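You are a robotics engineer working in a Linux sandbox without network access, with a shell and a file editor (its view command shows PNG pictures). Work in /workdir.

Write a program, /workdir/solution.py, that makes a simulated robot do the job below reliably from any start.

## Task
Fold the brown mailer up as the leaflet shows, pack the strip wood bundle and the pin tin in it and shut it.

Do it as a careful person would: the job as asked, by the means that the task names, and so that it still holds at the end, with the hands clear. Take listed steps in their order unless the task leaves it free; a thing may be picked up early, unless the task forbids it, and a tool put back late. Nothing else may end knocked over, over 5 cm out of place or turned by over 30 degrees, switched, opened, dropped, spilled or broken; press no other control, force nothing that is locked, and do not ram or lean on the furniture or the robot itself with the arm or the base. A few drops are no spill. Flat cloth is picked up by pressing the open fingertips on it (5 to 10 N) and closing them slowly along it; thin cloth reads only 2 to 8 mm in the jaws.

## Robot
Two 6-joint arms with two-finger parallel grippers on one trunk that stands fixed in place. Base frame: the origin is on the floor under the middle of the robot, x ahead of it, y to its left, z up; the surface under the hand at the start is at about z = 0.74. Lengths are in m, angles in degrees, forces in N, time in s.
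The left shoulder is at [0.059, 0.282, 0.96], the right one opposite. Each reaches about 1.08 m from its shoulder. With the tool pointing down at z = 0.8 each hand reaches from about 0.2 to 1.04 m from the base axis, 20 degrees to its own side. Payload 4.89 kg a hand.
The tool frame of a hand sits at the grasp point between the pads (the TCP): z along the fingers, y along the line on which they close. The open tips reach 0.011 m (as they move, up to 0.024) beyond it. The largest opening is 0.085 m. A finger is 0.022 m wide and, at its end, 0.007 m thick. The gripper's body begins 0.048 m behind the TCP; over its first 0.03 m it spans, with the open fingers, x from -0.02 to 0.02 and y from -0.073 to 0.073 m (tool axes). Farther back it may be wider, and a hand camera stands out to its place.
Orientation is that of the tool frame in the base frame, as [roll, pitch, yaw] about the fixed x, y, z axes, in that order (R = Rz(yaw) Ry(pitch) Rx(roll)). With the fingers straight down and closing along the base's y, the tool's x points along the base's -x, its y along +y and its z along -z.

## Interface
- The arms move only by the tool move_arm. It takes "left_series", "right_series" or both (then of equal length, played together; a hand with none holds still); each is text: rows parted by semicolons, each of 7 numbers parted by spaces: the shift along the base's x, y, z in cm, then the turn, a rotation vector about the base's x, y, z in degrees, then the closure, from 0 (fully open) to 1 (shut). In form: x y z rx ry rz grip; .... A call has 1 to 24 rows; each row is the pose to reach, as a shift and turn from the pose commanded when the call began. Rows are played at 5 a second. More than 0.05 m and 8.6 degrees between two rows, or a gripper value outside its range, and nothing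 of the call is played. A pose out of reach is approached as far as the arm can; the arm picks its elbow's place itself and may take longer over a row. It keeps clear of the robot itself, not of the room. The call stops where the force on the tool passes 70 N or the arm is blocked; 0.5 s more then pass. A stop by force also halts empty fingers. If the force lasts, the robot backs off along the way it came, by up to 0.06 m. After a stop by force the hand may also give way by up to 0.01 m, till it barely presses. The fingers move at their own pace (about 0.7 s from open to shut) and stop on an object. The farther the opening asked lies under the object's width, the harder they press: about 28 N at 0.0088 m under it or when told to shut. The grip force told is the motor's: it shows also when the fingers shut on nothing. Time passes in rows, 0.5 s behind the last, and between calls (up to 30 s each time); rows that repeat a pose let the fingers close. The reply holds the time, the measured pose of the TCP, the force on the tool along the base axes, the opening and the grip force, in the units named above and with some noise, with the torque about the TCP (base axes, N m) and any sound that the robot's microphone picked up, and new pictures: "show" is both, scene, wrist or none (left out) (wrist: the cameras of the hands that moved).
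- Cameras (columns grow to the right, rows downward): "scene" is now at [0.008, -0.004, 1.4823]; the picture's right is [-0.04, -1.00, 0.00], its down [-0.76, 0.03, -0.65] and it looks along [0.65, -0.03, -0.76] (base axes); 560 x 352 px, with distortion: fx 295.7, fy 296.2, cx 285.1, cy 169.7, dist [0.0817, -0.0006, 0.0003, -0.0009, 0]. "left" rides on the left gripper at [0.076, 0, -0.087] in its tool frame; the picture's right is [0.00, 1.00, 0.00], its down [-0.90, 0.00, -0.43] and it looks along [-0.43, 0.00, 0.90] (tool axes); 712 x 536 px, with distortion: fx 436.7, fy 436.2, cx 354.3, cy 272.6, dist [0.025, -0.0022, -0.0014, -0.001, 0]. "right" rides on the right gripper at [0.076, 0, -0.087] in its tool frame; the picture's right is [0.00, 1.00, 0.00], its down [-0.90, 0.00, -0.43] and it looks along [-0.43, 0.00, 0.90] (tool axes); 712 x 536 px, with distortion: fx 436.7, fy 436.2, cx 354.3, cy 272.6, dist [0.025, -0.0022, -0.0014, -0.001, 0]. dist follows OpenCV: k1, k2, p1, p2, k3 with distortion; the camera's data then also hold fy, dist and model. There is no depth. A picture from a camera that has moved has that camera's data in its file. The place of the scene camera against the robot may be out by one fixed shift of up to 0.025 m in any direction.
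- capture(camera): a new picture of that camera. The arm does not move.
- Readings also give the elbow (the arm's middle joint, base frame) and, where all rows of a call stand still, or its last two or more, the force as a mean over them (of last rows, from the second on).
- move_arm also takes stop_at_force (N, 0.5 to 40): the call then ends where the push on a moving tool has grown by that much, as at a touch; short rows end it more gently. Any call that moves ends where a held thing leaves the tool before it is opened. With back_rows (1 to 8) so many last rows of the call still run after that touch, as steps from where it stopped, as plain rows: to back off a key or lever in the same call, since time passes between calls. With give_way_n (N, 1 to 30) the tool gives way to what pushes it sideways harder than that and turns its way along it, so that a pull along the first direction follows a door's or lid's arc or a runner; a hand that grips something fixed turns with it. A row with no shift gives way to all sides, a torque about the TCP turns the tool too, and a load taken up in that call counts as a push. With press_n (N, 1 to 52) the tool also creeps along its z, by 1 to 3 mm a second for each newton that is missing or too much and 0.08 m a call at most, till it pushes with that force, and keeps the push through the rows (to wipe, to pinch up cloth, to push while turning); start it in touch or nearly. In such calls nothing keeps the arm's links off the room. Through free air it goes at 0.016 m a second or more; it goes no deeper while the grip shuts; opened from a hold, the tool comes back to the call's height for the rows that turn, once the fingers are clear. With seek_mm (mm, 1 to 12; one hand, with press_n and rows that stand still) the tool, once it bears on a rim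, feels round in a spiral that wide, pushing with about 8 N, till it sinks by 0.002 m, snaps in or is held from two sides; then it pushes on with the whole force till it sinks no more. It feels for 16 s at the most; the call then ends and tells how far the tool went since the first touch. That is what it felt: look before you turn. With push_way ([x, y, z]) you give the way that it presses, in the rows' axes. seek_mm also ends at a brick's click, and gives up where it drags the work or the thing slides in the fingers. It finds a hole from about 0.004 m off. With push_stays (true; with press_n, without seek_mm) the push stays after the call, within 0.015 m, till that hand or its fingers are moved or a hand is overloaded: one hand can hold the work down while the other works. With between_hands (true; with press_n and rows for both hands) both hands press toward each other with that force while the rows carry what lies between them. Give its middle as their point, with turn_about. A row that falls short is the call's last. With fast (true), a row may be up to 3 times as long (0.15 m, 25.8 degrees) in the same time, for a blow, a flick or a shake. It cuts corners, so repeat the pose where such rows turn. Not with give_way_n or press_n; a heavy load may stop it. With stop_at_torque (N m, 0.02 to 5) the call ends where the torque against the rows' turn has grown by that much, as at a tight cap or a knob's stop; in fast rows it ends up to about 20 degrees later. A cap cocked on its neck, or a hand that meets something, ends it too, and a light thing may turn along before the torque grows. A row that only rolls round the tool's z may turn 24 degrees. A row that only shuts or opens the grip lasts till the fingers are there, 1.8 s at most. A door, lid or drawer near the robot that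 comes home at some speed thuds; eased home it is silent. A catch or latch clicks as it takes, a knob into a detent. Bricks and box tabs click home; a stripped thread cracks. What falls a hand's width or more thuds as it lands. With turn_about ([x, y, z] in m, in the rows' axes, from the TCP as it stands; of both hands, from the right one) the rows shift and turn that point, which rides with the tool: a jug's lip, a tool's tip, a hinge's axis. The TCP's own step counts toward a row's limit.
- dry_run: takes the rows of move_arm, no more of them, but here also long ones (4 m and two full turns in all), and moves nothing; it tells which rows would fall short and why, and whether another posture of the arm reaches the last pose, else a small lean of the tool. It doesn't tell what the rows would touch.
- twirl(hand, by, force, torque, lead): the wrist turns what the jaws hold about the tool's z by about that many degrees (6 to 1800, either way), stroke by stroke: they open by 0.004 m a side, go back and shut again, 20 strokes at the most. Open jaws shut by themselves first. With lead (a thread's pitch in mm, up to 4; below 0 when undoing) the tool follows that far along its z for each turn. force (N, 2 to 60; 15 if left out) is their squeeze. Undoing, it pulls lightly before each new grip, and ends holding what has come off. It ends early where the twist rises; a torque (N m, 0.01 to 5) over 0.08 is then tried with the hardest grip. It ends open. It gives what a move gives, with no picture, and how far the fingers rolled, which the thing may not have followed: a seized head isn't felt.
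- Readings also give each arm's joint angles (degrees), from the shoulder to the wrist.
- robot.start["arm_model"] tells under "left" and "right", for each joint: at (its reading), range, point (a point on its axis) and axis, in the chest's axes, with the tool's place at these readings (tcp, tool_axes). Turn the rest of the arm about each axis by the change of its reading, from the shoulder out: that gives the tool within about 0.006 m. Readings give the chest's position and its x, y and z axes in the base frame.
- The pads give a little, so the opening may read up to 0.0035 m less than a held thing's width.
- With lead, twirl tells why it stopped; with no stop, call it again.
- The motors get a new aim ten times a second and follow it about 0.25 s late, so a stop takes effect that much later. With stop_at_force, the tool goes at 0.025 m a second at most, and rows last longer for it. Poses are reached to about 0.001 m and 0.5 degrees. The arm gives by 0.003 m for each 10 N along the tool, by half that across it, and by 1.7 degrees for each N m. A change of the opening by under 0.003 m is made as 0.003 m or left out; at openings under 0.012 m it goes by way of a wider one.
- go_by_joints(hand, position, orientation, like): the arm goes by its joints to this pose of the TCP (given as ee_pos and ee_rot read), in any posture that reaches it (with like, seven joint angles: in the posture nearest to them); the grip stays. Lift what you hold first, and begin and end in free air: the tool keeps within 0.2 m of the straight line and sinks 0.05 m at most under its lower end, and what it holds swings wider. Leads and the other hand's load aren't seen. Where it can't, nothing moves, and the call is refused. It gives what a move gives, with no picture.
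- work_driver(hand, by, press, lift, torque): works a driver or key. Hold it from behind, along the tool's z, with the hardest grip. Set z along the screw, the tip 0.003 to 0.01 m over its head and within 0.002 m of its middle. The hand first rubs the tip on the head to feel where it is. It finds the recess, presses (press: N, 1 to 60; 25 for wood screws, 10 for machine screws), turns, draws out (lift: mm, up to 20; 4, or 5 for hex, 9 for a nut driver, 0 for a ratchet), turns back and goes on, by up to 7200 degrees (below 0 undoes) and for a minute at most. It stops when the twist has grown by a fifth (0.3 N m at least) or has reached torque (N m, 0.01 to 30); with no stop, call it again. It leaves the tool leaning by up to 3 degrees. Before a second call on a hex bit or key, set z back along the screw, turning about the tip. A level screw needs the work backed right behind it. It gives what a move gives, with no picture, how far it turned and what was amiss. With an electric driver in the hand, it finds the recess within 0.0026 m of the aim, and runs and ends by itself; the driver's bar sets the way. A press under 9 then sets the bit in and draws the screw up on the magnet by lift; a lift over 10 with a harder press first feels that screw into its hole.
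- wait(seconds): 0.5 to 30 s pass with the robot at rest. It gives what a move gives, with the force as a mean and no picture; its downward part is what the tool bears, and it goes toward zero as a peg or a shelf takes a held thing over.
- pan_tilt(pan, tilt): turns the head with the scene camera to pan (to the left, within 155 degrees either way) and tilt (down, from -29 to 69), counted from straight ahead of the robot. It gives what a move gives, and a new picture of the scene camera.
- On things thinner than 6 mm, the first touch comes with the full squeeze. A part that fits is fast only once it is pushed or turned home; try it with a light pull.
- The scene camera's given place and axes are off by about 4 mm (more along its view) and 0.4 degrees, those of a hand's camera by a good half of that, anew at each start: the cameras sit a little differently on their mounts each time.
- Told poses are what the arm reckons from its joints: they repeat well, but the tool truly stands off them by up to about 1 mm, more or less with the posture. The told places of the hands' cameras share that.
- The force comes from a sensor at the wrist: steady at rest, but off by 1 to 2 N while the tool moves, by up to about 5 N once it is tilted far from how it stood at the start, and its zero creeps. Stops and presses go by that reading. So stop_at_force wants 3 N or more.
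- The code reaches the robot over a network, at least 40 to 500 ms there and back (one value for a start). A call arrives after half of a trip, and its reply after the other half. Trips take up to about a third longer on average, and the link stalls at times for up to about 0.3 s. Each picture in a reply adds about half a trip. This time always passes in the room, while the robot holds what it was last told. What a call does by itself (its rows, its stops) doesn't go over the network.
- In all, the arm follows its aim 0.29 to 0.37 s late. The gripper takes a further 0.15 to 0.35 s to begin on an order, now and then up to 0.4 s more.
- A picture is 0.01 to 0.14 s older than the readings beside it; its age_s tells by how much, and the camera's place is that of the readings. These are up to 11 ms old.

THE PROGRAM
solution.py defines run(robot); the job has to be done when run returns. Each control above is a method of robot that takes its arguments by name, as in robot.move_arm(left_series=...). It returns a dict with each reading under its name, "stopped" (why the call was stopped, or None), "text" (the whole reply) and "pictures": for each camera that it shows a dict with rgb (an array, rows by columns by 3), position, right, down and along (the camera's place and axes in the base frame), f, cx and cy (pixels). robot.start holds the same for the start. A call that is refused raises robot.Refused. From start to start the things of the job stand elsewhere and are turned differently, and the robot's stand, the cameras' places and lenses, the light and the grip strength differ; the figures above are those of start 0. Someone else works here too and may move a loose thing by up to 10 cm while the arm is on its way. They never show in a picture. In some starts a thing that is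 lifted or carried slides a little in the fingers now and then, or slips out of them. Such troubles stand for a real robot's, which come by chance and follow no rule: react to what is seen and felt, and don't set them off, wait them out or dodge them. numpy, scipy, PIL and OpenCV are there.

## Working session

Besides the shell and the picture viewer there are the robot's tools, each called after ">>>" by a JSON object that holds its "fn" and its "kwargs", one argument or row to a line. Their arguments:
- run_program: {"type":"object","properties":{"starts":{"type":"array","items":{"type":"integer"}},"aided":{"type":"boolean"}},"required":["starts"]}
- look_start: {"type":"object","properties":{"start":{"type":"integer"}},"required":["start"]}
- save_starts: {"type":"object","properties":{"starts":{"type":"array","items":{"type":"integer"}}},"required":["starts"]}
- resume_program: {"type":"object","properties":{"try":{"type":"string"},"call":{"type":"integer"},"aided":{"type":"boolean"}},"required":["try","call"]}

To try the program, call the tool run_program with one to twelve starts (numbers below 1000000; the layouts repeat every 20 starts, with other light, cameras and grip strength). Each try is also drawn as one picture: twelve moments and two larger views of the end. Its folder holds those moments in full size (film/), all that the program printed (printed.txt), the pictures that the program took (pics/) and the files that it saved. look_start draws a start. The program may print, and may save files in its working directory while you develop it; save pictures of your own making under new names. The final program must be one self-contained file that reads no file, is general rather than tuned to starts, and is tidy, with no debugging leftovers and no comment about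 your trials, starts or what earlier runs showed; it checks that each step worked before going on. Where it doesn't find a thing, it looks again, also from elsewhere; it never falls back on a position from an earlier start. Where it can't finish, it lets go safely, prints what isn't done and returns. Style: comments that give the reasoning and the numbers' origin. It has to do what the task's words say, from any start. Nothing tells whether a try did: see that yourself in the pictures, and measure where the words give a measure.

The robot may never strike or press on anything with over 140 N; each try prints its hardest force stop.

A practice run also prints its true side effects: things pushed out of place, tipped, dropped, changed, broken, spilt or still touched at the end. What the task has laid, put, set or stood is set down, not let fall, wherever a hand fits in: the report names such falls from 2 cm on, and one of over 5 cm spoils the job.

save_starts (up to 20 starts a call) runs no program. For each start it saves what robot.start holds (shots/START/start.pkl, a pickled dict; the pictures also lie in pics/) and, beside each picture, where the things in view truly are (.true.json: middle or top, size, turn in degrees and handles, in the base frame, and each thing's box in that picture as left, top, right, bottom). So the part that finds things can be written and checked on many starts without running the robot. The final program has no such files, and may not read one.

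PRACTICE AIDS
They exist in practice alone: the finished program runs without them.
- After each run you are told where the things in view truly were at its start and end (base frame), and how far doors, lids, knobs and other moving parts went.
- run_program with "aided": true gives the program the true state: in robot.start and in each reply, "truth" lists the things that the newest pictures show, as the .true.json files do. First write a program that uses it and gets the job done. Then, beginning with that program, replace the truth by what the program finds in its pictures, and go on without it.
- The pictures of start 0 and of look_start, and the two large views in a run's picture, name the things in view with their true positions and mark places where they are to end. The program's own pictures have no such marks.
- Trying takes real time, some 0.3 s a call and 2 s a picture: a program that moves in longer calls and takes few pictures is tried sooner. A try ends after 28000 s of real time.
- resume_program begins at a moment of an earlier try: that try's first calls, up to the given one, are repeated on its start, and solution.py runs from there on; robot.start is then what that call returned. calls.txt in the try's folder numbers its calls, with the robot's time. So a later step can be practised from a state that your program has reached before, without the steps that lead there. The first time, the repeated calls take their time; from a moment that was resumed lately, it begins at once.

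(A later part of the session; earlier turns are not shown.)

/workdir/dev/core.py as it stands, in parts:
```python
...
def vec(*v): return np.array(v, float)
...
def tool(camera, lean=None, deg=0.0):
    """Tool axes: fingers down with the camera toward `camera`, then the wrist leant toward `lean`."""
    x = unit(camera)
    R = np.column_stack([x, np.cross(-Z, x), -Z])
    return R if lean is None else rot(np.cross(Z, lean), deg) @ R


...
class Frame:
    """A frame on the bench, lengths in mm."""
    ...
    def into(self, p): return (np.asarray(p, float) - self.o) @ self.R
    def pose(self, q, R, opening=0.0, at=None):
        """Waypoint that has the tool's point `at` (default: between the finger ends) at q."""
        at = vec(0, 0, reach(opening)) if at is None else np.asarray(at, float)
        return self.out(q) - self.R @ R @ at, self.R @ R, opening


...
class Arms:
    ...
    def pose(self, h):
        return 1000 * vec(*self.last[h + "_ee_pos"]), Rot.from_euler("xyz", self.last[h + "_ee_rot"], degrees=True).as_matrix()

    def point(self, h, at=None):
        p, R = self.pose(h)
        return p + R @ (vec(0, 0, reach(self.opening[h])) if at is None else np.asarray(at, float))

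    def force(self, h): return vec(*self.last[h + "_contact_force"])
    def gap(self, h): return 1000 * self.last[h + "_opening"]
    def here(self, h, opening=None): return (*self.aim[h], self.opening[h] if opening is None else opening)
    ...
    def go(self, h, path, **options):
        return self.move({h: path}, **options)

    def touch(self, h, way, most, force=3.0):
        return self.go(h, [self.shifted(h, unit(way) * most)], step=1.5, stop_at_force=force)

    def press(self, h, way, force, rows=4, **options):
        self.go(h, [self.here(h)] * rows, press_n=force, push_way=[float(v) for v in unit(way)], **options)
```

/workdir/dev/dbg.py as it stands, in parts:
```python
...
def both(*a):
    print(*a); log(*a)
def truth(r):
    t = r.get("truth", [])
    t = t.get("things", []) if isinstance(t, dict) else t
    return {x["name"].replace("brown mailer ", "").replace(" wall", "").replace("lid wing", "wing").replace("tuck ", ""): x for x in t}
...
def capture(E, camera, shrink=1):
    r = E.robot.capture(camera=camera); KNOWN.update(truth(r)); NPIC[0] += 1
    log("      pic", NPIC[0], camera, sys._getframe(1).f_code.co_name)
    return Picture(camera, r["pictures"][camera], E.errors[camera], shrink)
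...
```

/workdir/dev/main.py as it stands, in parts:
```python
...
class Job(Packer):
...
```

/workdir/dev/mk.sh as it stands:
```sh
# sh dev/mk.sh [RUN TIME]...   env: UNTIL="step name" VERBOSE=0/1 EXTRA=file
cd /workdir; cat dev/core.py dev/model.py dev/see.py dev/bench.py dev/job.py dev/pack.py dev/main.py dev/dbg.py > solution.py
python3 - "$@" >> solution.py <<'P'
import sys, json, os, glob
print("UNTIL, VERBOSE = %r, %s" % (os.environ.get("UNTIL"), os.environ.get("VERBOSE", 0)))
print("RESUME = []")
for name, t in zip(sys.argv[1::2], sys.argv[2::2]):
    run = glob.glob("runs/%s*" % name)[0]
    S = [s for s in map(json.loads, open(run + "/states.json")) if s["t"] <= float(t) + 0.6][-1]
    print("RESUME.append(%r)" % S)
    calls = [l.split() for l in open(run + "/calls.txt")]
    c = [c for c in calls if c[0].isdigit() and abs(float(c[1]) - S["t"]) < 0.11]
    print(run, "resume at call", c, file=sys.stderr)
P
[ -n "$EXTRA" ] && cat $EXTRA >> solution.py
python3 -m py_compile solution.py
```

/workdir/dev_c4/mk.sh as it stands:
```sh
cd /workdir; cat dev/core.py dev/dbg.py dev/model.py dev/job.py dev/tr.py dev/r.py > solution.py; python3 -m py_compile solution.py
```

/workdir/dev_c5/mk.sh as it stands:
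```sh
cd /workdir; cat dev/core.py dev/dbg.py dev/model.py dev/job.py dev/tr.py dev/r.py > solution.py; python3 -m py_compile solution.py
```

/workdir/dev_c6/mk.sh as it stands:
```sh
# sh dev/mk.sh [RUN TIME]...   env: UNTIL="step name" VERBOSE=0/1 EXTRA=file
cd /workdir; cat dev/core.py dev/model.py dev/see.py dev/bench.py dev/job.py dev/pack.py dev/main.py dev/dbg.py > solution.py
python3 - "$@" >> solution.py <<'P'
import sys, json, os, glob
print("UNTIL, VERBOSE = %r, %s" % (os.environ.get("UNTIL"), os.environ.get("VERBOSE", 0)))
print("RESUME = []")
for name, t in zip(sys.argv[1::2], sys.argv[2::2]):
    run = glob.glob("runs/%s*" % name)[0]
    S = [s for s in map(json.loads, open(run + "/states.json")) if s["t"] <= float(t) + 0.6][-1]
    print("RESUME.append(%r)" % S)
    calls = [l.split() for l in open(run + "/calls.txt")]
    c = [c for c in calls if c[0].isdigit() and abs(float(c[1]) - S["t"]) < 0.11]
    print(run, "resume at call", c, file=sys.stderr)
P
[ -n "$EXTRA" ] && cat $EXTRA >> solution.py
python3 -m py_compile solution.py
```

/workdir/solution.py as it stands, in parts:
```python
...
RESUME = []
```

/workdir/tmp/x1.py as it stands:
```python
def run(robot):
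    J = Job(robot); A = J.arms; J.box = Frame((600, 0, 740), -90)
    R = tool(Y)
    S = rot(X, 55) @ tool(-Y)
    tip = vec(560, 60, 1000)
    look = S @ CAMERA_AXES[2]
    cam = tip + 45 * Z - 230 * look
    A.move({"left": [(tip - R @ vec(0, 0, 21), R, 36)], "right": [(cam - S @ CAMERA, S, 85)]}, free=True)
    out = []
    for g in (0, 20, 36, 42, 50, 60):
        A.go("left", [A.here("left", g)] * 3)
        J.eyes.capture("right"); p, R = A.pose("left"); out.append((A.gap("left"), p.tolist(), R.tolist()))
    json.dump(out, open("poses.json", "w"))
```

```bash
cd /workdir && for r in 23 25 26; do echo "## $r"; awk '/===== lock the left/{n=1} /===== fold the left wing/{n=0} n' runs/054_start$r/log.txt | grep -E "roll_side|click|=====|true" | sed -E 's/ (LBE|LFE|RBE|RFE|LW|RW|lid|flap|F|B)=-?[0-9]+//g' | cut -c1-140; done
```

```text
## 23
===== lock the left side wall
  362 roll_side:830 l -248.5 18.2 65.6 F -0 -1 1 g64.0  LI=1 LO=38 LT=1 RI=1 RO=33 RT=1
  368 roll_side:831 l -104.1 17.6 106.3 F -3 -0 1 g63.6  LI=14 LO=90 LT=25 RI=1 RO=29 RT=1
  369 roll_side:832 l -79.4 18.0 69.0 F -2 1 3 g64.4  LI=19 LO=90 LT=68 RI=1 RO=26 RT=1
  372 roll_side:833 l -74.4 17.9 31.4 F 0 -0 2 g48.4  LI=61 LO=90 LT=71 RO=28 RT=1
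  374 roll_side:834 l -81.0 18.3 13.8 F 1 -1 0 g32.8  LI=85 LO=89 LT=72 RI=1 RO=30 RT=1
  376 roll_side:840 l -89.2 17.5 10.0 F 3 -0 0 g14.0  LI=105 LO=90 LT=70 RI=1 RO=30 RT=1
  377 roll_side:841 l -89.9 17.9 11.8 F 1 1 0 g13.6 | LI=106 LO=90 LT=70 RI=1 RO=30 RT=1
  STOP roll_side stopped in row 3 (left hand): the held thing left the tool; the commanded pose is now
  379 roll_side:841 l -90.5 17.8 23.3 F -3 2 1 g13.2  LI=106 LO=90 LT=70 RI=1 RO=30 RT=1
  384 roll_side:844 l -92.5 18.0 22.6 F -2 2 1 g9.2  LI=115 LO=90 LT=65
  387 roll_side:845 P l -92.2 17.5 15.0 F -5 -0 41 g9.6  LI=91 LO=90 LT=89
  TXT heard: click
  388 roll_side:846 l -89.5 18.0 22.5 F -2 2 1 g14.0  LI=91 LO=90 LT=88
  390 roll_side:849 l -84.7 18.1 99.9 F -2 2 1 g26.0  LI=91 LO=90 LT=88
     true 611,-18,-90 W?/? E89/?/85/82 L90/88/91 R?/1/1 G0/1 LF-35/0 str [-371.   45.    9.] pin [303.  91.   9.]
===== lock the right side wall
  411 roll_side:830 r 262.4 17.1 47.6 F 0 0 1 g64.0  LI=91 LO=90 LT=88 RI=1 RT=1
  416 roll_side:831 r 104.3 17.9 106.7 F 2 1 0 g63.6  LI=91 LO=90 LT=88 RI=13 RO=90 RT=24
  418 roll_side:832 r 79.1 18.1 68.0 F 1 1 2 g64.0  LI=91 LO=90 LT=88 RI=12 RO=90 RT=74
  421 roll_side:833 r 74.2 18.0 30.7 F -2 0 1 g48.0  LI=91 LO=90 LT=88 RI=29 RO=90 RT=99
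  423 roll_side:834 r 81.7 17.9 14.6 F -1 0 2 g34.0 | LI=91 LO=90 LT=88 RI=53 RO=90 RT=99
  STOP roll_side stopped in row 4 (right hand): the held thing left the tool; the commanded pose is no
  424 roll_side:834 r 81.3 18.2 14.3 F -2 -1 2 g34.0  LI=91 LO=90 LT=88 RI=53 RO=90 RT=99
  426 roll_side:840 r 89.6 18.2 12.2 F -2 0 4 g17.2  LI=91 LO=90 LT=88 RI=96 RO=89 RT=75
  428 roll_side:841 r 91.2 18.3 21.0 F 2 -1 -6 g14.0  LI=91 LO=90 LT=88 RI=104 RO=90 RT=71
  434 roll_side:844 r 92.4 18.0 22.9 F -0 -2 -1 g9.6  LI=91 LT=88 RI=100 RO=90 RT=80
  436 roll_side:845 P r 91.8 16.9 13.1 F 2 -2 42 g10.0  LI=91 RI=85 RO=90 RT=95
  TXT heard: click
  438 roll_side:846 r 90.4 17.9 23.0 F -0 -1 -1 g14.0  LI=91 LT=88 RI=85 RO=90 RT=95
  440 roll_side:849 r 83.3 18.0 100.2 F -0 -2 -1 g26.0  LI=91 LT=88 RI=85 RO=90 RT=94
     true 614,-13,-91 W?/? E89/?/89/? L90/88/91 R90/94/85 G0/1 LF-35/0 str [-367.   41.    9.] pin [307.  91.   9.]
## 25
===== lock the left side wall
  372 roll_side:830 l -248.7 17.4 64.7 F 0 -0 -1 g64.1  LI=1 LO=38 LT=1 RI=1 RO=31 RT=1
  378 roll_side:831 l -104.3 17.9 105.7 F -2 -1 -0 g64.1  LI=14 LO=90 LT=24 RI=1 RO=30 RT=1
  380 roll_side:832 l -79.2 18.1 67.3 F -1 -0 0 g64.4  LI=11 LO=90 LT=75 RI=1 RO=30 RT=1
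  382 roll_side:833 l -74.2 18.4 30.6 F 1 -0 1 g47.9  LI=31 LO=90 LT=99 RO=30 RT=1
  384 roll_side:834 l -81.3 18.4 13.8 F 1 -1 0 g32.8  LI=57 LO=90 LT=99 RI=1 RO=29 RT=1
  386 roll_side:840 l -88.0 18.1 12.5 F 5 -2 6 g16.9  LI=98 LO=89 LT=74 RI=1 RO=28 RT=1
  389 roll_side:841 l -89.6 18.0 22.7 F 1 0 -2 g14.4 | LI=103 LO=90 LT=71 RI=1 RO=30 RT=1
  STOP roll_side stopped in row 8 (left hand): the held thing left the tool; the commanded pose is now
  390 roll_side:841 l -89.4 17.9 22.6 F -0 0 -2 g14.0  LI=103 LO=90 LT=71 RI=1 RO=30 RT=1
  395 roll_side:844 l -91.9 18.3 22.9 F -1 0 -1 g9.4  LI=109 LO=90 LT=71
  397 roll_side:845 P l -91.8 18.2 16.4 F -3 -0 2 g12.2 | LI=95 LO=90 LT=84
  STOP roll_side stopped in row 5 (left hand): the held thing left the tool; the commanded pose is now
  TXT heard: click
  399 roll_side:845 P l -91.2 17.7 14.5 F -5 -1 41 g10.1  LI=90 LO=90 LT=90
  400 roll_side:846 l -89.9 18.5 21.9 F -2 0 -1 g13.7  LI=90 LO=90 LT=90
  402 roll_side:849 l -83.7 18.3 100.1 F -1 -0 -1 g25.9  LI=90 LO=90 LT=90
     true 615,-68,-90 W?/? E90/?/87/83 L90/90/90 R?/1/1 G0/1 LF-35/0 str [-367.  121.    9.] pin [312.  50.   9.]
===== lock the right side wall
  422 roll_side:830 r 261.9 17.4 47.4 F 1 1 -1 g64.4  LI=90 LO=90 LT=90 RI=1 RT=1
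  427 roll_side:831 r 103.7 17.8 106.8 F 3 -1 0 g64.1  LI=90 LO=90 LT=90 RI=14 RO=90 RT=24
  429 roll_side:832 r 79.4 18.2 68.7 F 1 1 1 g64.4  LI=90 LO=90 LT=90 RI=12 RO=90 RT=73
  431 roll_side:833 r 74.0 17.9 31.7 F 0 0 2 g48.2  LI=90 LO=90 LT=90 RI=28 RO=90 RT=99
  433 roll_side:834 r 81.4 17.7 14.6 F 1 0 2 g32.4  LI=90 LO=90 LT=90 RI=55 RO=90 RT=99
  435 roll_side:840 r 89.5 17.8 12.0 F -3 -2 4 g16.9  LI=90 LO=90 LT=90 RI=98 RO=89 RT=74
  437 roll_side:841 r 90.6 18.0 22.8 F 3 -1 -4 g14.4  LI=90 LO=90 LT=90 RI=103 RO=90 RT=71
  442 roll_side:844 r 92.5 18.8 23.3 F 2 -2 -1 g10.8  LI=90 LT=90 RI=109 RO=90 RT=69
  445 roll_side:845 P r 91.9 17.7 16.0 F 3 -1 42 g10.8  LI=90 LT=90 RI=109 RO=90 RT=70
  447 roll_side:846 r 89.8 18.1 22.9 F 1 -2 -1 g14.4  LI=90 LT=90 RI=109 RO=90 RT=70
  448 roll_side:844 r 92.8 18.5 22.8 F 1 -3 -1 g10.4  LI=90 LT=90 RI=109 RO=90 RT=69
  451 roll_side:845 P r 92.3 17.5 15.8 F 4 -3 41 g10.4  LI=90 LT=90 RI=109 RO=90 RT=70
  453 roll_side:846 r 89.4 18.1 22.8 F 2 -2 -1 g14.4  LI=90 LT=90 RI=109 RO=90 RT=69
  455 roll_side:844 r 92.5 18.1 22.8 F 1 -2 -1 g10.4  LI=90 LT=90 RI=109 RO=90 RT=69
  457 roll_side:845 P r 92.2 16.6 15.3 F 3 -3 40 g10.8  LI=90 LT=90 RI=108 RO=90 RT=71
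  460 roll_side:846 r 90.4 18.3 22.7 F 2 -2 -2 g13.7  LI=90 LT=90 RI=109 RO=90 RT=70
  462 roll_side:849 r 84.2 17.7 99.8 F 1 -1 -1 g25.6  LI=90 LT=90 RI=109 RO=90 RT=70
     true 616,-63,-89 W?/? E90/89/?/? L90/90/90 R90/70/109 G0/1 LF-35/0 str [-361.  124.    9.] pin [317.  44.   9.]
## 26
===== lock the left side wall
  384 roll_side:830 l -249.3 18.3 64.8 F -0 0 -1 g64.4  LI=1 LO=37 LT=1 RI=1 RO=34 RT=1
  390 roll_side:831 l -104.4 17.8 105.9 F -2 -1 0 g63.9  LI=13 LO=90 LT=25 RI=1 RO=32 RT=1
  392 roll_side:832 l -79.4 18.2 68.4 F -1 0 2 g64.8  LI=19 LO=90 LT=66 RI=1 RO=32 RT=1
  394 roll_side:833 l -74.6 18.2 30.6 F 1 0 1 g47.9  LI=63 LO=90 LT=70 RI=1 RO=32 RT=1
  396 roll_side:834 l -81.3 17.6 13.6 F 1 0 1 g32.5  LI=85 LO=89 LT=72 RI=1 RO=32 RT=1
  398 roll_side:840 l -89.2 17.7 10.2 F 3 -0 -1 g14.5  LI=104 LO=90 LT=71 RI=1 RO=32 RT=1
  400 roll_side:841 l -89.9 17.6 11.9 F 1 0 -1 g13.9 | LI=104 LO=90 LT=70 RI=1 RO=32 RT=1
  STOP roll_side stopped in row 3 (left hand): the held thing left the tool; the commanded pose is now
  402 roll_side:841 l -90.5 17.5 23.1 F 0 2 -2 g13.6  LI=105 LO=90 LT=70 RI=1 RO=32 RT=1
  406 roll_side:844 l -92.4 18.2 22.9 F -1 1 -1 g10.0  LI=110 LO=90 LT=69
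  409 roll_side:845 P l -92.0 17.3 13.3 F -3 -0 42 g10.0  LI=86 LO=90 LT=95
  TXT heard: click
  411 roll_side:846 l -89.7 18.3 24.8 F -1 1 -2 g13.9  LI=86 LO=90 LT=95
  413 roll_side:849 l -84.4 17.9 99.9 F -1 1 -2 g26.0  LI=86 LO=90 LT=95
     true 486,6,-90 W?/? E90/?/84/84 L90/95/86 R?/1/1 G1/0 LF-35/0 str [-371.   44.    9.] pin [356.  76.   9.]
===== lock the right side wall
  433 roll_side:830 r 260.2 17.4 50.4 F 0 -0 0 g64.4  LI=86 LO=90 LT=94 RI=1 RT=1
  439 roll_side:831 r 104.2 17.7 105.6 F 2 -1 0 g63.9  LI=86 LO=90 LT=94 RI=14 RO=90 RT=24
  441 roll_side:832 r 79.1 18.0 67.2 F 1 0 1 g64.4  LI=86 LO=90 LT=94 RI=12 RO=90 RT=75
  443 roll_side:833 r 74.3 17.7 30.3 F -0 -0 2 g47.9  LI=86 LO=90 LT=94 RI=30 RO=90 RT=99
  445 roll_side:834 r 81.2 18.0 13.9 F 0 0 2 g32.8 | LI=86 LO=90 LT=94 RI=54 RO=90 RT=99
  STOP roll_side stopped in row 4 (right hand): the held thing left the tool; the commanded pose is no
  446 roll_side:834 r 81.2 17.8 14.0 F -0 1 -0 g33.2  LI=86 LO=90 LT=94 RI=54 RO=90 RT=99
  448 roll_side:840 r 89.1 18.0 12.0 F -4 -1 6 g17.7  LI=86 LO=90 LT=94 RI=95 RO=89 RT=76
  450 roll_side:841 r 90.5 17.9 22.0 F -2 0 -3 g14.8  LI=86 LO=90 LT=94 RI=102 RO=90 RT=72
  455 roll_side:844 r 92.4 17.9 22.6 F -2 0 0 g10.9  LI=86 LT=94 RI=109 RO=90 RT=70
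  458 roll_side:845 P r 91.7 17.3 15.8 F 3 -2 42 g10.9  LI=86 LT=94 RI=108 RO=90 RT=70
  459 roll_side:846 r 89.8 18.3 25.3 F -2 0 1 g14.5  LI=86 LT=94 RI=109 RO=90 RT=70
  461 roll_side:844 r 92.2 18.3 23.0 F -3 -0 3 g10.9  LI=86 LT=94 RI=109 RO=90 RT=70
  464 roll_side:845 P r 92.5 16.9 15.7 F 1 -1 41 g10.9  LI=86 LT=94 RI=109 RO=90 RT=70
  466 roll_side:846 r 89.6 17.9 24.6 F -2 -0 0 g14.5  LI=86 LT=94 RI=109 RO=90 RT=70
  468 roll_side:844 r 92.6 18.0 23.5 F -2 -0 1 g10.4  LI=86 LT=94 RI=109 RO=90 RT=69
  470 roll_side:845 P r 92.3 17.2 15.6 F 2 -2 43 g10.4  LI=86 LT=94 RI=109 RO=90 RT=70
  472 roll_side:846 r 90.3 18.0 24.8 F -2 -0 0 g14.5  LI=86 LT=94 RI=109 RO=90 RT=70
  474 roll_side:849 r 83.7 18.2 100.4 F -2 -0 1 g26.4  LI=86 LT=94 RI=109 RO=90 RT=70
     true 487,8,-90 W?/? E89/?/90/? L90/94/86 R90/70/109 G1/0 LF-35/0 str [-369.   48.    9.] pin [359.  70.   9.]
```

```bash
cd /workdir && grep -h "true.* L90.* R90" runs/0{48,49,50,51,52,53,54}*/log.txt | awk '{print $5,$6}' | uniq -c; for r in runs/054*; do echo $r; grep -h "true.* L90.* R90" $r/log.txt | awk '{print $5,$6}' | uniq -c; done; ls runs/054_start25 runs/054_start25/film; cat runs/054_start25/printed.txt | tail -30
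```

```text
      6 L90/84/96 R90/95/85
      1 L90/84/96 R90/94/85
      3 L90/84/96 R90/95/85
      6 L90/82/97 R90/95/85
      4 L90/82/97 R90/94/85
     10 L90/95/85 R90/95/85
      7 L90/91/88 R90/93/86
      1 L90/91/88 R90/94/86
      2 L90/91/88 R90/94/85
     10 L90/88/91 R90/94/85
      9 L90/94/85 R90/94/86
      1 L90/90/90 R90/70/109
      5 L90/90/90 R90/70/108
      1 L90/94/85 R90/70/105
      2 L90/94/86 R90/70/109
      4 L90/94/86 R90/70/108
      1 L90/94/86 R90/70/107
      1 L90/94/86 R90/70/106
runs/054_start23
     10 L90/88/91 R90/94/85
runs/054_start24
      9 L90/94/85 R90/94/86
runs/054_start25
      1 L90/90/90 R90/70/109
      5 L90/90/90 R90/70/108
      1 L90/94/85 R90/70/105
runs/054_start26
      2 L90/94/86 R90/70/109
      4 L90/94/86 R90/70/108
      1 L90/94/86 R90/70/107
      1 L90/94/86 R90/70/106
runs/054_start25:
calls.txt
film
film.png
log.txt
pics
printed.txt
solution.py
states.json

runs/054_start25/film:
00_0s.png
01_8s.png
02_36s.png
03_88s.png
04_131s.png
05_189s.png
06_266s.png
07_378s.png
08_497s.png
09_568s.png
10_667s.png
11_750s.png
Trying to raise the lid: the mailer was moved
  STOP wings_in stopped in row 9 (right hand): the force on the tool passed its limit at 79 N (the re
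Trying to lead the wings inside: stopped in row 9 (right hand): the force on the tool passed its limit at 79 N (the readings are from after the stop); the commanded pose is now the measured one
  STOP let_go out of reach
  TXT right hand out of reach, approached as far as the arm can: row 1 (row 1: the arm can't take that pose from this posture; short by 0.0 m and 3.0 degree
The right hand couldn't draw back: out of reach
  STOP wings_in stopped in row 9 (right hand): the force on the tool passed its limit at 82 N (the re
Trying to lead the wings inside: stopped in row 9 (right hand): the force on the tool passed its limit at 82 N (the readings are from after the stop); the commanded pose is now the measured one
  STOP let_go out of reach
  TXT right hand out of reach, approached as far as the arm can: row 1 (row 1: the arm can't take that pose from this posture; short by 0.0 m and 3.0 degree
The right hand couldn't draw back: out of reach
 750 0.79 575,-61,-101 W90/90 E90/90/90/90 L90/90/90 R90/90/90 G87/86 LF7/65 (20 fits, 9s)
Stopped: the mailer isn't in a shape that is known. Not done: lead the wings inside, shut the lid.
```

```bash
cd /workdir && cat dev/x1.py; grep -nE "^ *[0-9]+ +(43[0-9]|44[0-9])\." runs/054_start25/calls.txt; grep -nE "^ *[0-9]+ +(44[0-9]|45[0-9])\." runs/054_start26/calls.txt; head -5 runs/054_start25/calls.txt; awk '/===== lock the left/{n=1} /===== fold the left wing/{n=0} n' runs/054_start24/log.txt | grep -E "roll_side:84|click|=====|true" | sed -E 's/ (LBE|LFE|RBE|RFE|LW|RW|lid|flap|F|B)=-?[0-9]+//g' | cut -c1-140; grep -E "roll_side:84[45]" runs/054_start2[56]/log.txt | cut -c1-190
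```

```text
def run(robot):
    J = Job(robot); S = RESUME[0]; J.box = B = Frame(S["box"][:3], S["box"][3]); A = J.arms; h = "left"; s = -1
    def rep(tag):
        T = truth(A.last)
        both(tag, B.into(A.point(h)).round(1), (A.force(h) @ B.R).round(0), "g%.1f" % A.gap(h), "N%.0f" % A.last[h + "_finger_force"], [T[n]["now"] if n in T else None for n in ("left outer", "left top", "left inner", "front", "back")], "CLICK" if "click" in A.last["text"] else "")
    def pinch(opening, v=24, z=26, lean=40):
        return B.pose(vec(s * (96.9 - opening / 2), v, z), tool(-V, -V, lean), opening)
    A.last = robot.capture(camera="right") and robot.wait(seconds=0.5); rep("start")
    A.go(h, [pinch(14)] * 2, free=True); A.go(h, [pinch(9.3)] * 2); rep("gap")
    A.touch(h, -Z, 15, 5); rep("touch")
    A.go("right", [A.shifted("right", 25 * Z)], step=8); robot.capture(camera="right"); A.last = robot.wait(seconds=0.5); rep("holder up")
    for force in (12, 20, 28, 36, 44, 52):
        A.press(h, -Z, force, 8); rep("press %d" % force)
    A.go(h, [A.here(h, 26)] * 2); rep("open")
    A.go(h, [A.shifted(h, 90 * Z)], step=20, free=True); rep("up")
    raise SystemExit
200:200 431.2 s move_arm
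201:201 432.8 s move_arm
202:202 434.8 s move_arm
203:203 437.2 s move_arm
204:204 440.2 s move_arm
205:205 441.8 s move_arm
206:206 444.6 s move_arm
207:207 446.6 s move_arm
208:208 448.2 s move_arm
197:197 440.9 s move_arm
198:198 443.1 s move_arm
199:199 444.8 s move_arm
200:200 445.8 s move_arm
201:201 447.8 s move_arm
202:202 450.3 s move_arm
203:203 453.3 s move_arm
204:204 454.9 s move_arm
205:205 457.8 s move_arm
206:206 459.2 s move_arm
1 0.1 s capture
2 2.3 s move_arm
3 2.4 s capture
4 2.7 s capture
5 5.8 s move_arm
===== lock the left side wall
  386 roll_side:840 l -89.0 17.8 12.2 F 5 1 4 g15.5  LI=100 LO=89 LT=73 RI=1 RO=23 RT=1
  389 roll_side:841 l -90.6 17.3 23.2 F 1 1 -1 g12.9  LI=105 LO=90 LT=74 RI=1 RO=26 RT=1
  394 roll_side:844 l -92.2 18.0 23.3 F 1 1 -1 g9.6  LI=101 LO=90 LT=79
  396 roll_side:845 P l -92.0 16.6 13.5 F -3 -4 41 g9.2  LI=86 LO=90 LT=95
  TXT heard: click
  398 roll_side:846 l -89.8 18.0 19.8 F 0 1 -1 g14.4  LI=85 LO=90 LT=94
  400 roll_side:849 l -83.9 17.2 100.0 F 1 1 -2 g26.3  LI=85 LO=90 LT=94
     true 614,-122,-91 W?/? E89/?/84/81 L90/94/85 R?/1/1 G0/1 LF-35/0 str [-367.  105.    9.] pin [338.  89.   9.]
===== lock the right side wall
  432 roll_side:840 r 88.6 18.2 12.9 F -1 -3 7 g18.1  LI=85 LO=90 LT=94 RI=94 RO=89 RT=76
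  434 roll_side:841 r 90.3 18.0 22.9 F 0 1 -1 g14.1 | LI=85 LO=90 LT=94 RI=103 RO=90 RT=71
  435 roll_side:841 r 90.3 18.0 22.9 F 0 0 -1 g14.1  LI=85 LO=90 LT=94 RI=103 RO=90 RT=71
  440 roll_side:844 r 92.2 18.8 23.2 F 0 1 2 g10.4  LI=85 LT=94 RI=109 RO=90 RT=69
  443 roll_side:845 P r 92.1 17.5 15.8 F -0 -1 44 g10.4  LI=85 LT=94 RI=109 RO=90 RT=70
  445 roll_side:846 r 89.4 18.2 24.8 F -1 0 2 g14.4  LI=85 LT=94 RI=109 RO=90 RT=70
  446 roll_side:844 r 92.5 18.2 23.9 F -0 1 4 g10.4  LI=85 LT=94 RI=110 RO=90 RT=69
  448 roll_side:845 P r 92.8 17.7 14.1 F -1 0 5 g9.6 | LI=85 RI=86 RO=90 RT=95
  TXT heard: click
  450 roll_side:845 P r 92.8 18.6 14.0 F 0 6 41 g9.6  LI=85 RI=86 RO=90 RT=95
  451 roll_side:846 r 89.7 18.3 24.7 F -1 0 1 g13.7  LI=85 LT=94 RI=86 RO=90 RT=94
  453 roll_side:849 r 84.2 17.8 100.7 F -1 1 1 g25.5  LI=85 LT=94 RI=86 RO=90 RT=94
     true 614,-121,-90 W?/? E89/?/89/? L90/94/85 R90/94/86 G0/1 LF-36/0 str [-364.  110.    9.] pin [340.  83.   9.]
runs/054_start25/log.txt:  395 roll_side:844 l -91.9 18.3 22.9 F -1 0 -1 g9.4  B=82 F=91 LBE=90 LFE=90 LI=109 LO=90 LT=71 lid=-35 RBE=83 RFE=87
runs/054_start25/log.txt:  397 roll_side:845 P l -91.8 18.2 16.4 F -3 -0 2 g12.2 | B=82 F=91 LBE=89 LFE=90 LI=95 LO=90 LT=84 lid=-35 RBE=83 RFE=87
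runs/054_start25/log.txt:  399 roll_side:845 P l -91.2 17.7 14.5 F -5 -1 41 g10.1  B=83 F=91 LBE=89 LFE=90 LI=90 LO=90 LT=90 lid=-35 RBE=83 RFE=87
runs/054_start25/log.txt:  442 roll_side:844 r 92.5 18.8 23.3 F 2 -2 -1 g10.8  B=88 F=91 LBE=89 LI=90 LT=90 lid=-35 RBE=90 RFE=90 RI=109 RO=90 RT=69 RW=1
runs/054_start25/log.txt:  445 roll_side:845 P r 91.9 17.7 16.0 F 3 -1 42 g10.8  B=88 F=91 LBE=89 LI=90 LT=90 lid=-35 RBE=90 RFE=90 RI=109 RO=90 RT=70 RW=1
runs/054_start25/log.txt:  448 roll_side:844 r 92.8 18.5 22.8 F 1 -3 -1 g10.4  B=88 F=91 LBE=89 LI=90 LT=90 lid=-35 RBE=90 RFE=90 RI=109 RO=90 RT=69 RW=1
runs/054_start25/log.txt:  451 roll_side:845 P r 92.3 17.5 15.8 F 4 -3 41 g10.4  B=88 F=91 LBE=89 LI=90 LT=90 lid=-35 RBE=90 RFE=90 RI=109 RO=90 RT=70 RW=1
runs/054_start25/log.txt:  455 roll_side:844 r 92.5 18.1 22.8 F 1 -2 -1 g10.4  B=89 F=91 LBE=89 LI=90 LT=90 lid=-35 RBE=90 RFE=90 RI=109 RO=90 RT=69 RW=1
runs/054_start25/log.txt:  457 roll_side:845 P r 92.2 16.6 15.3 F 3 -3 40 g10.8  B=89 F=91 LFE=90 LI=90 LT=90 lid=-35 RBE=90 RFE=90 RI=108 RO=90 RT=71 RW=1
runs/054_start26/log.txt:  406 roll_side:844 l -92.4 18.2 22.9 F -1 1 -1 g10.0  B=91 F=90 LBE=90 LFE=90 LI=110 LO=90 LT=69 LW=1 lid=-35 RBE=86 RFE=84
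runs/054_start26/log.txt:  409 roll_side:845 P l -92.0 17.3 13.3 F -3 -0 42 g10.0  B=90 F=90 LBE=90 LFE=90 LI=86 LO=90 LT=95 LW=1 lid=-35 RBE=84 RFE=84
runs/054_start26/log.txt:  455 roll_side:844 r 92.4 17.9 22.6 F -2 0 0 g10.9  B=90 F=90 LBE=89 LI=86 LT=94 lid=-35 RBE=90 RFE=90 RI=109 RO=90 RT=70
runs/054_start26/log.txt:  458 roll_side:845 P r 91.7 17.3 15.8 F 3 -2 42 g10.9  B=90 F=90 LBE=89 LI=86 LT=94 lid=-35 RBE=90 RFE=90 RI=108 RO=90 RT=70
runs/054_start26/log.txt:  461 roll_side:844 r 92.2 18.3 23.0 F -3 -0 3 g10.9  B=90 F=90 LBE=89 LI=86 LT=94 lid=-35 RBE=90 RFE=90 RI=109 RO=90 RT=70
runs/054_start26/log.txt:  464 roll_side:845 P r 92.5 16.9 15.7 F 1 -1 41 g10.9  B=90 F=90 LBE=89 LI=86 LT=94 lid=-35 RBE=90 RFE=90 RI=109 RO=90 RT=70
runs/054_start26/log.txt:  468 roll_side:844 r 92.6 18.0 23.5 F -2 -0 1 g10.4  B=90 F=90 LBE=89 LI=86 LT=94 lid=-35 RBE=90 RFE=90 RI=109 RO=90 RT=69
runs/054_start26/log.txt:  470 roll_side:845 P r 92.3 17.2 15.6 F 2 -2 43 g10.4  B=90 F=90 LBE=89 LI=86 LT=94 lid=-35 RBE=90 RFE=90 RI=109 RO=90 RT=70
```

```bash
cd /workdir && cat > dev/x1.py <<'E'
def run(robot):
    J = Job(robot); S = min(RESUME, key=lambda s: np.linalg.norm(Frame(s["box"][:3], s["box"][3]).into(J.arms.point("right"))[:2] - (90, 18))); J.box = B = Frame(S["box"][:3], S["box"][3]); A = J.arms; h = "right"; s = 1
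    def rep(tag):
        T = truth(A.last)
        both(tag, B.into(A.point(h)).round(1), (A.force(h) @ B.R).round(0), "g%.1f" % A.gap(h), "N%.0f" % A.last[h + "_finger_force"], [T[n]["now"] if n in T else None for n in (h + " outer", h + " top", h + " inner")], T["brown mailer"]["yaw"] if "brown mailer" in T else None, "CLICK" if "click" in A.last["text"] else "")
    def pinch(opening, z=23, lean=40, v=18):
        return B.pose(vec(s * (96.9 - opening / 2), v, z), tool(-V, -V, lean), opening)
    A.last = robot.capture(camera="left") and robot.wait(seconds=0.5); rep("start %.1f" % B.yaw)
    A.opening[h] = 13.5
    A.go(h, [pinch(13.5)] * 2, free=True); rep("13.5")
    A.go(h, [pinch(9.2)] * 4); rep("9.2")
    A.touch(h, -Z, 10, 4); rep("touch")
    A.go(h, [A.here(h, 4)] * 4); rep("ask 4")
    A.press(h, -Z, 42, 10); rep("press")
    A.go(h, [A.here(h, 13.5)] * 3); rep("open")
    A.press(h, -Z, 35, 6); rep("press")
    A.go(h, [pinch(13.5, 25)], free=True); rep("up")
    raise SystemExit
E
EXTRA=dev/x1.py sh dev/mk.sh 054_start25 440 054_start26 453
```

```text
runs/054_start25 resume at call [['188', '405.7', 's', 'move_arm']]
runs/054_start26 resume at call [['186', '416.9', 's', 'move_arm']]
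```

>>> {"fn": "resume_program", "kwargs": {
  "try": "054_start25",
  "call": 204,
  "aided": true
}}

```text
start 25: the program ran to its end; ended at 456 s after 10 calls; force stops 0; side effects: none; picture: runs/055_start25/film.png
truly, at the start (base frame, m): brown mailer middle [0.632, -0.063, 0.741], turned -102.0 degrees; strip wood bundle middle [0.733, 0.231, 0.749], turned 104.0 degrees; brown mailer inside top [0.636, -0.064, 0.743], turned -102.0 degrees; pin tin middle [0.669, -0.379, 0.749], turned -61.0 degrees; brown mailer right inner wall middle [0.594, -0.253, 0.741], turned to -0.0 degrees (shut 90.0, open 0.0); brown mailer right wall top middle [0.6, -0.22, 0.741], turned to -0.0 degrees (shut 90.0, open 0.0); brown mailer right outer wall middle [0.607, -0.187, 0.741], turned to -0.0 degrees (shut 90.0, open 0.0); brown mailer right back ear middle [0.688, -0.192, 0.741], turned to 0.0 degrees (shut 90.0, open 0.0); brown mailer right front ear middle [0.53, -0.16, 0.741], turned to -0.0 degrees (shut 90.0, open 0.0); brown mailer right lid wing middle [0.77, -0.2, 0.741], turned to 0.0 degrees (shut 90.0, open 0.0); brown mailer back wall middle [0.713, -0.08, 0.741], turned to -0.0 degrees (shut 90.0, open 0.0); brown mailer left front ear middle [0.576, 0.065, 0.741], turned to -0.0 degrees (shut 90.0, open 0.0); brown mailer left inner wall middle [0.671, 0.126, 0.741], turned to -0.0 degrees (shut 90.0, open 0.0); brown mailer front wall middle [0.552, -0.047, 0.741], turned to 0.0 degrees (shut 90.0, open 0.0); brown mailer left wall top middle [0.664, 0.094, 0.741], turned to -0.0 degrees (shut 90.0, open 0.0); brown mailer lid middle [0.791, -0.096, 0.741], turned to -0.0 degrees (shut 90.0, open 0.0)
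truly, at the end (base frame, m): brown mailer middle [0.616, -0.067, 0.741], turned -89.0 degrees; strip wood bundle middle [0.731, 0.301, 0.749], turned 104.0 degrees; brown mailer inside top [0.62, -0.067, 0.743], turned -89.0 degrees; pin tin middle [0.669, -0.379, 0.749], turned -61.0 degrees; brown mailer right inner wall middle [0.617, -0.156, 0.772], turned to 84.9 degrees (shut 90.0, open 0.0); brown mailer right outer wall middle [0.618, -0.163, 0.772], turned to 89.6 degrees (shut 90.0, open 0.0); brown mailer right wall top middle [0.618, -0.16, 0.802], turned to 94.5 degrees (shut 90.0, open 0.0); brown mailer right back ear middle [0.647, -0.159, 0.771], turned to 89.4 degrees (shut 90.0, open 0.0); brown mailer right front ear middle [0.589, -0.16, 0.77], turned to 89.5 degrees (shut 90.0, open 0.0); brown mailer right lid wing middle [0.699, -0.172, 0.843], turned to 1.3 degrees (shut 90.0, open 0.0); brown mailer back wall middle [0.668, -0.066, 0.772], turned to 89.3 degrees (shut 90.0, open 0.0); brown mailer front wall middle [0.565, -0.068, 0.772], turned to 90.8 degrees (shut 90.0, open 0.0); brown mailer lid middle [0.697, -0.065, 0.843], turned to -35.2 degrees (shut 90.0, open 0.0); brown mailer left wall top middle [0.614, 0.026, 0.803], turned to 89.5 degrees (shut 90.0, open 0.0); brown mailer left outer wall middle [0.614, 0.029, 0.772], turned to 89.5 degrees (shut 90.0, open 0.0); brown mailer tuck flap middle [0.742, -0.065, 0.905], turned to -0.0 degrees (shut 90.0, open 0.0)
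truly, parts that move: brown mailer right inner wall turns from 90 (shut) to 0 (open) degrees: -0 at the start, -0 to 110 on the way, 84.9 at the end; brown mailer right wall top turns from 90 (shut) to 0 (open) degrees: -0 at the start, -0 to 99.1 on the way, 94.5 at the end; brown mailer right outer wall turns from 90 (shut) to 0 (open) degrees: -0 at the start, -0 to 90.4 on the way, 89.6 at the end; brown mailer right back ear turns from 90 (shut) to 0 (open) degrees: 0 at the start, -78.5 to 159.8 on the way, 89.4 at the end; brown mailer right front ear turns from 90 (shut) to 0 (open) degrees: -0 at the start, -78.9 to 161.7 on the way, 89.5 at the end; brown mailer right lid wing turns from 90 (shut) to 0 (open) degrees: 0 at the start, -2.9 to 6 on the way, 1.3 at the end; brown mailer back wall turns from 90 (shut) to 0 (open) degrees: -0 at the start, -0 to 161.4 on the way, 89.3 at the end; brown mailer left front ear turns from 90 (shut) to 0 (open) degrees: -0 at the start, -77.6 to 158.4 on the way, 89.5 at the end
start -89.2 [90.2 18.  23.1] [ 2. -2. -2.] g14.4 N3 [89.5, 71.3, 102.9] -89.0 
13.5 [90.1 18.1 23.1] [ 2. -2. -0.] g14.4 N2 [89.5, 71.3, 102.9] -89.0 
9.2 [92.  19.  23.1] [ 1. -1. -1.] g10.8 N5 [89.9, 69.4, 109.0] -89.0 
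touch [92.  19.  22.7] [ 1. -2. -2.] g10.4 N4 [89.9, 69.4, 109.1] -89.0 
ask 4 [92.  19.  22.9] [ 1. -1. -2.] g9.4 N15 [90.0, 70.1, 110.0] -89.0 
press [91.9 18.5 14.9] [ 4. -4. 40.] g9.7 N12 [89.6, 94.9, 85.5] -89.0 CLICK
open [91.7 18.3 15.3] [ 1. -2.  1.] g13.7 N0 [89.6, 93.7, 85.7] -89.0 
press [91.7 17.7 13.6] [ 2. -4. 34.] g13.7 N0 [89.8, 94.8, 84.5] -89.0 
up [89.6 18.7 21.2] [ 1. -1. -1.] g13.7 N0 [89.6, 94.5, 84.9] -89.0
```

```bash
cd /workdir && python3 - <<'E'
s=open('dev/x1.py').read()
i=s.index('    A.go(h, [pinch(13.5)] * 2')
s=s[:i]+'''    A.go(h, [pinch(13.5)] * 2, free=True); rep("13.5")
    A.go(h, [(*pinch(9.4)[:2], 0)] * 3); rep("shut")
    A.go(h, [A.here(h)] * 10, press_n=20, push_way=[0, 0, -1]); rep("press 20")
    A.go(h, [A.here(h)] * 4 + [A.here(h, o) for o in (3, 6, 9, 12, 12, 12, 12)], press_n=25, push_way=[0, 0, -1]); rep("open")
    A.go(h, [pinch(13.5, 25)], free=True); rep("up")
    raise SystemExit
'''
open('dev/x1.py','w').write(s)
E
EXTRA=dev/x1.py sh dev/mk.sh 054_start25 440 054_start26 453
```

```text
runs/054_start25 resume at call [['188', '405.7', 's', 'move_arm']]
runs/054_start26 resume at call [['186', '416.9', 's', 'move_arm']]
```

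>>> {"fn": "resume_program", "kwargs": {
  "try": "054_start25",
  "call": 204,
  "aided": true
}}

```text
start 25: the program ran to its end; ended at 452 s after 7 calls; force stops 0; side effects: none; picture: runs/056_start25/film.png
truly, at the start (base frame, m): brown mailer middle [0.632, -0.063, 0.741], turned -102.0 degrees; strip wood bundle middle [0.733, 0.231, 0.749], turned 104.0 degrees; brown mailer inside top [0.636, -0.064, 0.743], turned -102.0 degrees; pin tin middle [0.669, -0.379, 0.749], turned -61.0 degrees; brown mailer right inner wall middle [0.594, -0.253, 0.741], turned to -0.0 degrees (shut 90.0, open 0.0); brown mailer right wall top middle [0.6, -0.22, 0.741], turned to -0.0 degrees (shut 90.0, open 0.0); brown mailer right outer wall middle [0.607, -0.187, 0.741], turned to -0.0 degrees (shut 90.0, open 0.0); brown mailer right back ear middle [0.688, -0.192, 0.741], turned to 0.0 degrees (shut 90.0, open 0.0); brown mailer right front ear middle [0.53, -0.16, 0.741], turned to -0.0 degrees (shut 90.0, open 0.0); brown mailer right lid wing middle [0.77, -0.2, 0.741], turned to 0.0 degrees (shut 90.0, open 0.0); brown mailer back wall middle [0.713, -0.08, 0.741], turned to -0.0 degrees (shut 90.0, open 0.0); brown mailer left front ear middle [0.576, 0.065, 0.741], turned to -0.0 degrees (shut 90.0, open 0.0); brown mailer left inner wall middle [0.671, 0.126, 0.741], turned to -0.0 degrees (shut 90.0, open 0.0); brown mailer front wall middle [0.552, -0.047, 0.741], turned to 0.0 degrees (shut 90.0, open 0.0); brown mailer left wall top middle [0.664, 0.094, 0.741], turned to -0.0 degrees (shut 90.0, open 0.0); brown mailer lid middle [0.791, -0.096, 0.741], turned to -0.0 degrees (shut 90.0, open 0.0)
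truly, at the end (base frame, m): brown mailer middle [0.616, -0.067, 0.742], turned -89.0 degrees; strip wood bundle middle [0.731, 0.301, 0.749], turned 104.0 degrees; brown mailer inside top [0.62, -0.067, 0.743], turned -89.0 degrees; pin tin middle [0.669, -0.379, 0.749], turned -61.0 degrees; brown mailer right inner wall middle [0.618, -0.156, 0.772], turned to 84.5 degrees (shut 90.0, open 0.0); brown mailer right outer wall middle [0.618, -0.163, 0.772], turned to 89.6 degrees (shut 90.0, open 0.0); brown mailer right wall top middle [0.618, -0.159, 0.802], turned to 94.8 degrees (shut 90.0, open 0.0); brown mailer right back ear middle [0.647, -0.159, 0.771], turned to 89.4 degrees (shut 90.0, open 0.0); brown mailer right front ear middle [0.59, -0.16, 0.77], turned to 89.5 degrees (shut 90.0, open 0.0); brown mailer right lid wing middle [0.7, -0.172, 0.843], turned to 1.3 degrees (shut 90.0, open 0.0); brown mailer back wall middle [0.668, -0.066, 0.772], turned to 89.3 degrees (shut 90.0, open 0.0); brown mailer front wall middle [0.565, -0.068, 0.772], turned to 90.8 degrees (shut 90.0, open 0.0); brown mailer lid middle [0.698, -0.065, 0.843], turned to -35.2 degrees (shut 90.0, open 0.0); brown mailer left wall top middle [0.614, 0.026, 0.803], turned to 89.5 degrees (shut 90.0, open 0.0); brown mailer left outer wall middle [0.614, 0.029, 0.772], turned to 89.5 degrees (shut 90.0, open 0.0); brown mailer tuck flap middle [0.743, -0.064, 0.905], turned to -0.0 degrees (shut 90.0, open 0.0)
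truly, parts that move: brown mailer right inner wall turns from 90 (shut) to 0 (open) degrees: -0 at the start, -0 to 110.4 on the way, 84.5 at the end; brown mailer right wall top turns from 90 (shut) to 0 (open) degrees: -0 at the start, -0 to 99.1 on the way, 94.8 at the end; brown mailer right outer wall turns from 90 (shut) to 0 (open) degrees: -0 at the start, -0 to 90.4 on the way, 89.6 at the end; brown mailer right back ear turns from 90 (shut) to 0 (open) degrees: 0 at the start, -78.5 to 159.8 on the way, 89.4 at the end; brown mailer right front ear turns from 90 (shut) to 0 (open) degrees: -0 at the start, -78.9 to 161.7 on the way, 89.5 at the end; brown mailer right lid wing turns from 90 (shut) to 0 (open) degrees: 0 at the start, -2.9 to 6 on the way, 1.3 at the end; brown mailer back wall turns from 90 (shut) to 0 (open) degrees: -0 at the start, -0 to 161.4 on the way, 89.3 at the end; brown mailer left front ear turns from 90 (shut) to 0 (open) degrees: -0 at the start, -77.6 to 158.4 on the way, 89.5 at the end
start -89.2 [90.2 18.  23.1] [ 2. -2. -1.] g14.4 N3 [89.5, 71.3, 102.9] -89.0 
13.5 [90.1 18.1 23.1] [ 2. -2. -1.] g14.4 N2 [89.5, 71.3, 102.9] -89.0 
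shut [92.6 18.8 23.3] [ 1. -2. -1.] g9.4 N22 [90.0, 69.7, 110.4] -89.0 
press 20 [92.4 18.7 22.7] [ 3. -4. 19.] g9.7 N22 [90.0, 76.3, 104.0] -89.0 
open [91.9 17.3 14.1] [ 2. -5. 24.] g11.9 N0 [89.7, 94.8, 84.5] -89.0 CLICK
up [90.  18.5 22.5] [ 2. -2. -1.] g11.9 N0 [89.6, 94.8, 84.5] -89.0
```

```bash
cd /workdir; cp -r dev dev_c7; cat dev/off.py; grep -nE "pic .*both_views|^ *[0-9]+ 0\.[0-9]+ " runs/054_start26/log.txt | sed -n '25,70p' | cut -c1-110; ls runs/054_start26/pics | head -5
```

```text
# offline helpers for perception
import json, glob, time, sys, re, os, pickle
from PIL import Image
for f in ('core','model','see'): exec(open(f'/workdir/dev/{f}.py').read())
def shot(f):
    d=json.load(open(f.replace('.png','.json'))); d['rgb']=np.array(Image.open(f).convert('RGB')); return d
def pic(f,eyes=None,k=1):
    c=f[:-4].split('_')[-1]; s=shot(f); p=Picture(c,s,eyes.errors[c] if eyes else np.zeros(6),k)
    p.rgb=cv2.undistort(s['rgb'],p.lens,np.array(s['dist'],float)); return p
def overlay(p,solids,clue='card',k=2):
    im=cv2.resize((255*(p.rgb/255)**.7).astype(np.uint8),None,fx=k,fy=k,interpolation=cv2.INTER_CUBIC)
    im[cv2.resize(p.seen,None,fx=k,fy=k,interpolation=cv2.INTER_NEAREST)==0]//=2
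    sh=[p.project(s) for s in solids]; w,n=p.outline(sh); P=w@np.concatenate(sh); m,s=p.border(clue,P,n,4)
    for q,nn,a,b in zip(P,n,m,s):
        c=(0,0,255) if b<.5 else (0,255,0) if abs(a)<.8 else (255,0,0) if a>0 else (255,255,0)
        cv2.circle(im,tuple(np.round((q+.5)*k-.5).astype(int).tolist()),1,c,-1)
    return im
def true_box(i):
    m=[t for t in json.load(open(f'/workdir/shots/{i}/pics/000_scene.true.json'))['things'] if t['name']=='brown mailer'][0]
    return Frame([1000*m['centre'][0],1000*m['centre'][1],740],m['yaw'])
FLAT={n:0. for n in HINGES}
def bundle(): return Thing("strip wood bundle", "stuff", "pale", [(65, 18), (-65, 18), (-65, -18), (65, -18)], 17, 6)
def tin(): return Thing("pin tin", "blue", "blue", [(25 * cos(a), 25 * sin(a)) for a in range(0, 360, 30)], 18, 2.5)
def pics(run,tag):
    run=glob.glob(f'/workdir/runs/{run}*')[0]
    fs=[f for f in sorted(glob.glob(f'{run}/pics/*.png')) if not os.path.basename(f).startswith('000')]
    return [fs[int(l.split()[1])-1] for l in open(f'{run}/log.txt') if l.strip().startswith('pic') and tag in l]
def states(run): return [json.loads(l) for l in open(glob.glob(f'/workdir/runs/{run}*')[0]+'/states.json')]
def setup(run,t):
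    S=[s for s in states(run) if s['t']<=t+.6][-1]; E=Eyes(None)
    for c,e in S['errors'].items(): E.errors[c][:]=e
    return E,Frame(S['box'][:3],S['box'][3]),S['angles'],S
152:      pic 36 right both_views
153: 261 0.89 483,11,-90 W78/69 E83/86/83/85 L0/0/0 R0/0/0 G1/0 LF-34/0 
177:      pic 39 left both_views
178:      pic 40 right both_views
179: 306 0.89 484,11,-90 W78/69 E82/86/83/86 L40/1/0 R0/0/0 G1/0 LF-34/0 
202:      pic 43 left both_views
203:      pic 44 right both_views
204: 349 0.88 484,10,-90 W78/69 E81/85/82/87 L40/1/0 R41/1/1 G1/0 LF-34/0 
231:      pic 46 left both_views
232:      pic 47 right both_views
233: 417 0.84 487,6,-90 W89/90 E83/83/80/87 L112/91/90 R32/1/1 G1/0 LF-34/0 
265:      pic 50 left both_views
266:      pic 51 right both_views
267: 478 0.83 488,8,-89 W90/90 E90/90/89/90 L90/90/90 R89/90/90 G1/0 LF-35/1 
282:      pic 54 left both_views
283:      pic 55 right both_views
284: 508 0.92 488,8,-90 W90/90 E90/90/90/90 L90/90/90 R90/90/90 G84/0 LF-42/1 
299:      pic 58 left both_views
300:      pic 59 right both_views
301: 540 0.92 491,9,-87 W90/90 E90/90/90/90 L90/90/90 R90/90/90 G82/86 LF-42/1 
316:      pic 63 left both_views
317:      pic 64 right both_views
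318: 564 0.92 491,9,-87 W90/90 E90/90/90/90 L90/90/90 R90/90/90 G82/85 LF-42/1 
328:      pic 66 left both_views
329:      pic 67 right both_views
330: 579 0.93 493,9,-87 W90/90 E90/90/90/90 L90/90/90 R90/90/90 G81/85 LF-42/2 
346:      pic 71 left both_views
347:      pic 72 right both_views
348: 606 0.93 493,9,-87 W90/90 E90/90/90/90 L90/90/90 R90/90/90 G81/85 LF-41/2 
368:      pic 75 left both_views
369:      pic 76 right both_views
370: 637 0.96 494,9,-87 W90/90 E90/90/90/90 L90/90/90 R90/90/90 G83/86 LF-27/122 
386:      pic 79 left both_views
387:      pic 80 right both_views
388: 663 0.91 493,9,-88 W90/90 E90/90/90/90 L90/90/90 R90/90/90 G82/87 LF1/131 
407:      pic 81 left both_views
408:      pic 82 right both_views
409:      pic 83 left both_views
410:      pic 84 right both_views
411: 687 0.92 496,8,-88 W90/90 E90/90/90/90 L90/90/90 R90/90/90 G86/85 LF39/62 (6 fits, 4s)
426:      pic 87 left both_views
427:      pic 88 right both_views
428: 710 0.95 496,8,-88 W90/90 E90/90/90/90 L90/90/90 R90/90/90 G84/83 LF27/62 
450:      pic 91 left both_views
451:      pic 92 right both_views
452: 749 0.91 492,10,-85 W90/90 E90/90/90/90 L90/90/90 R90/90/90 G82/81 LF42/71 
000_left.json
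000_left.png
000_right.json
000_right.png
000_scene.json
```

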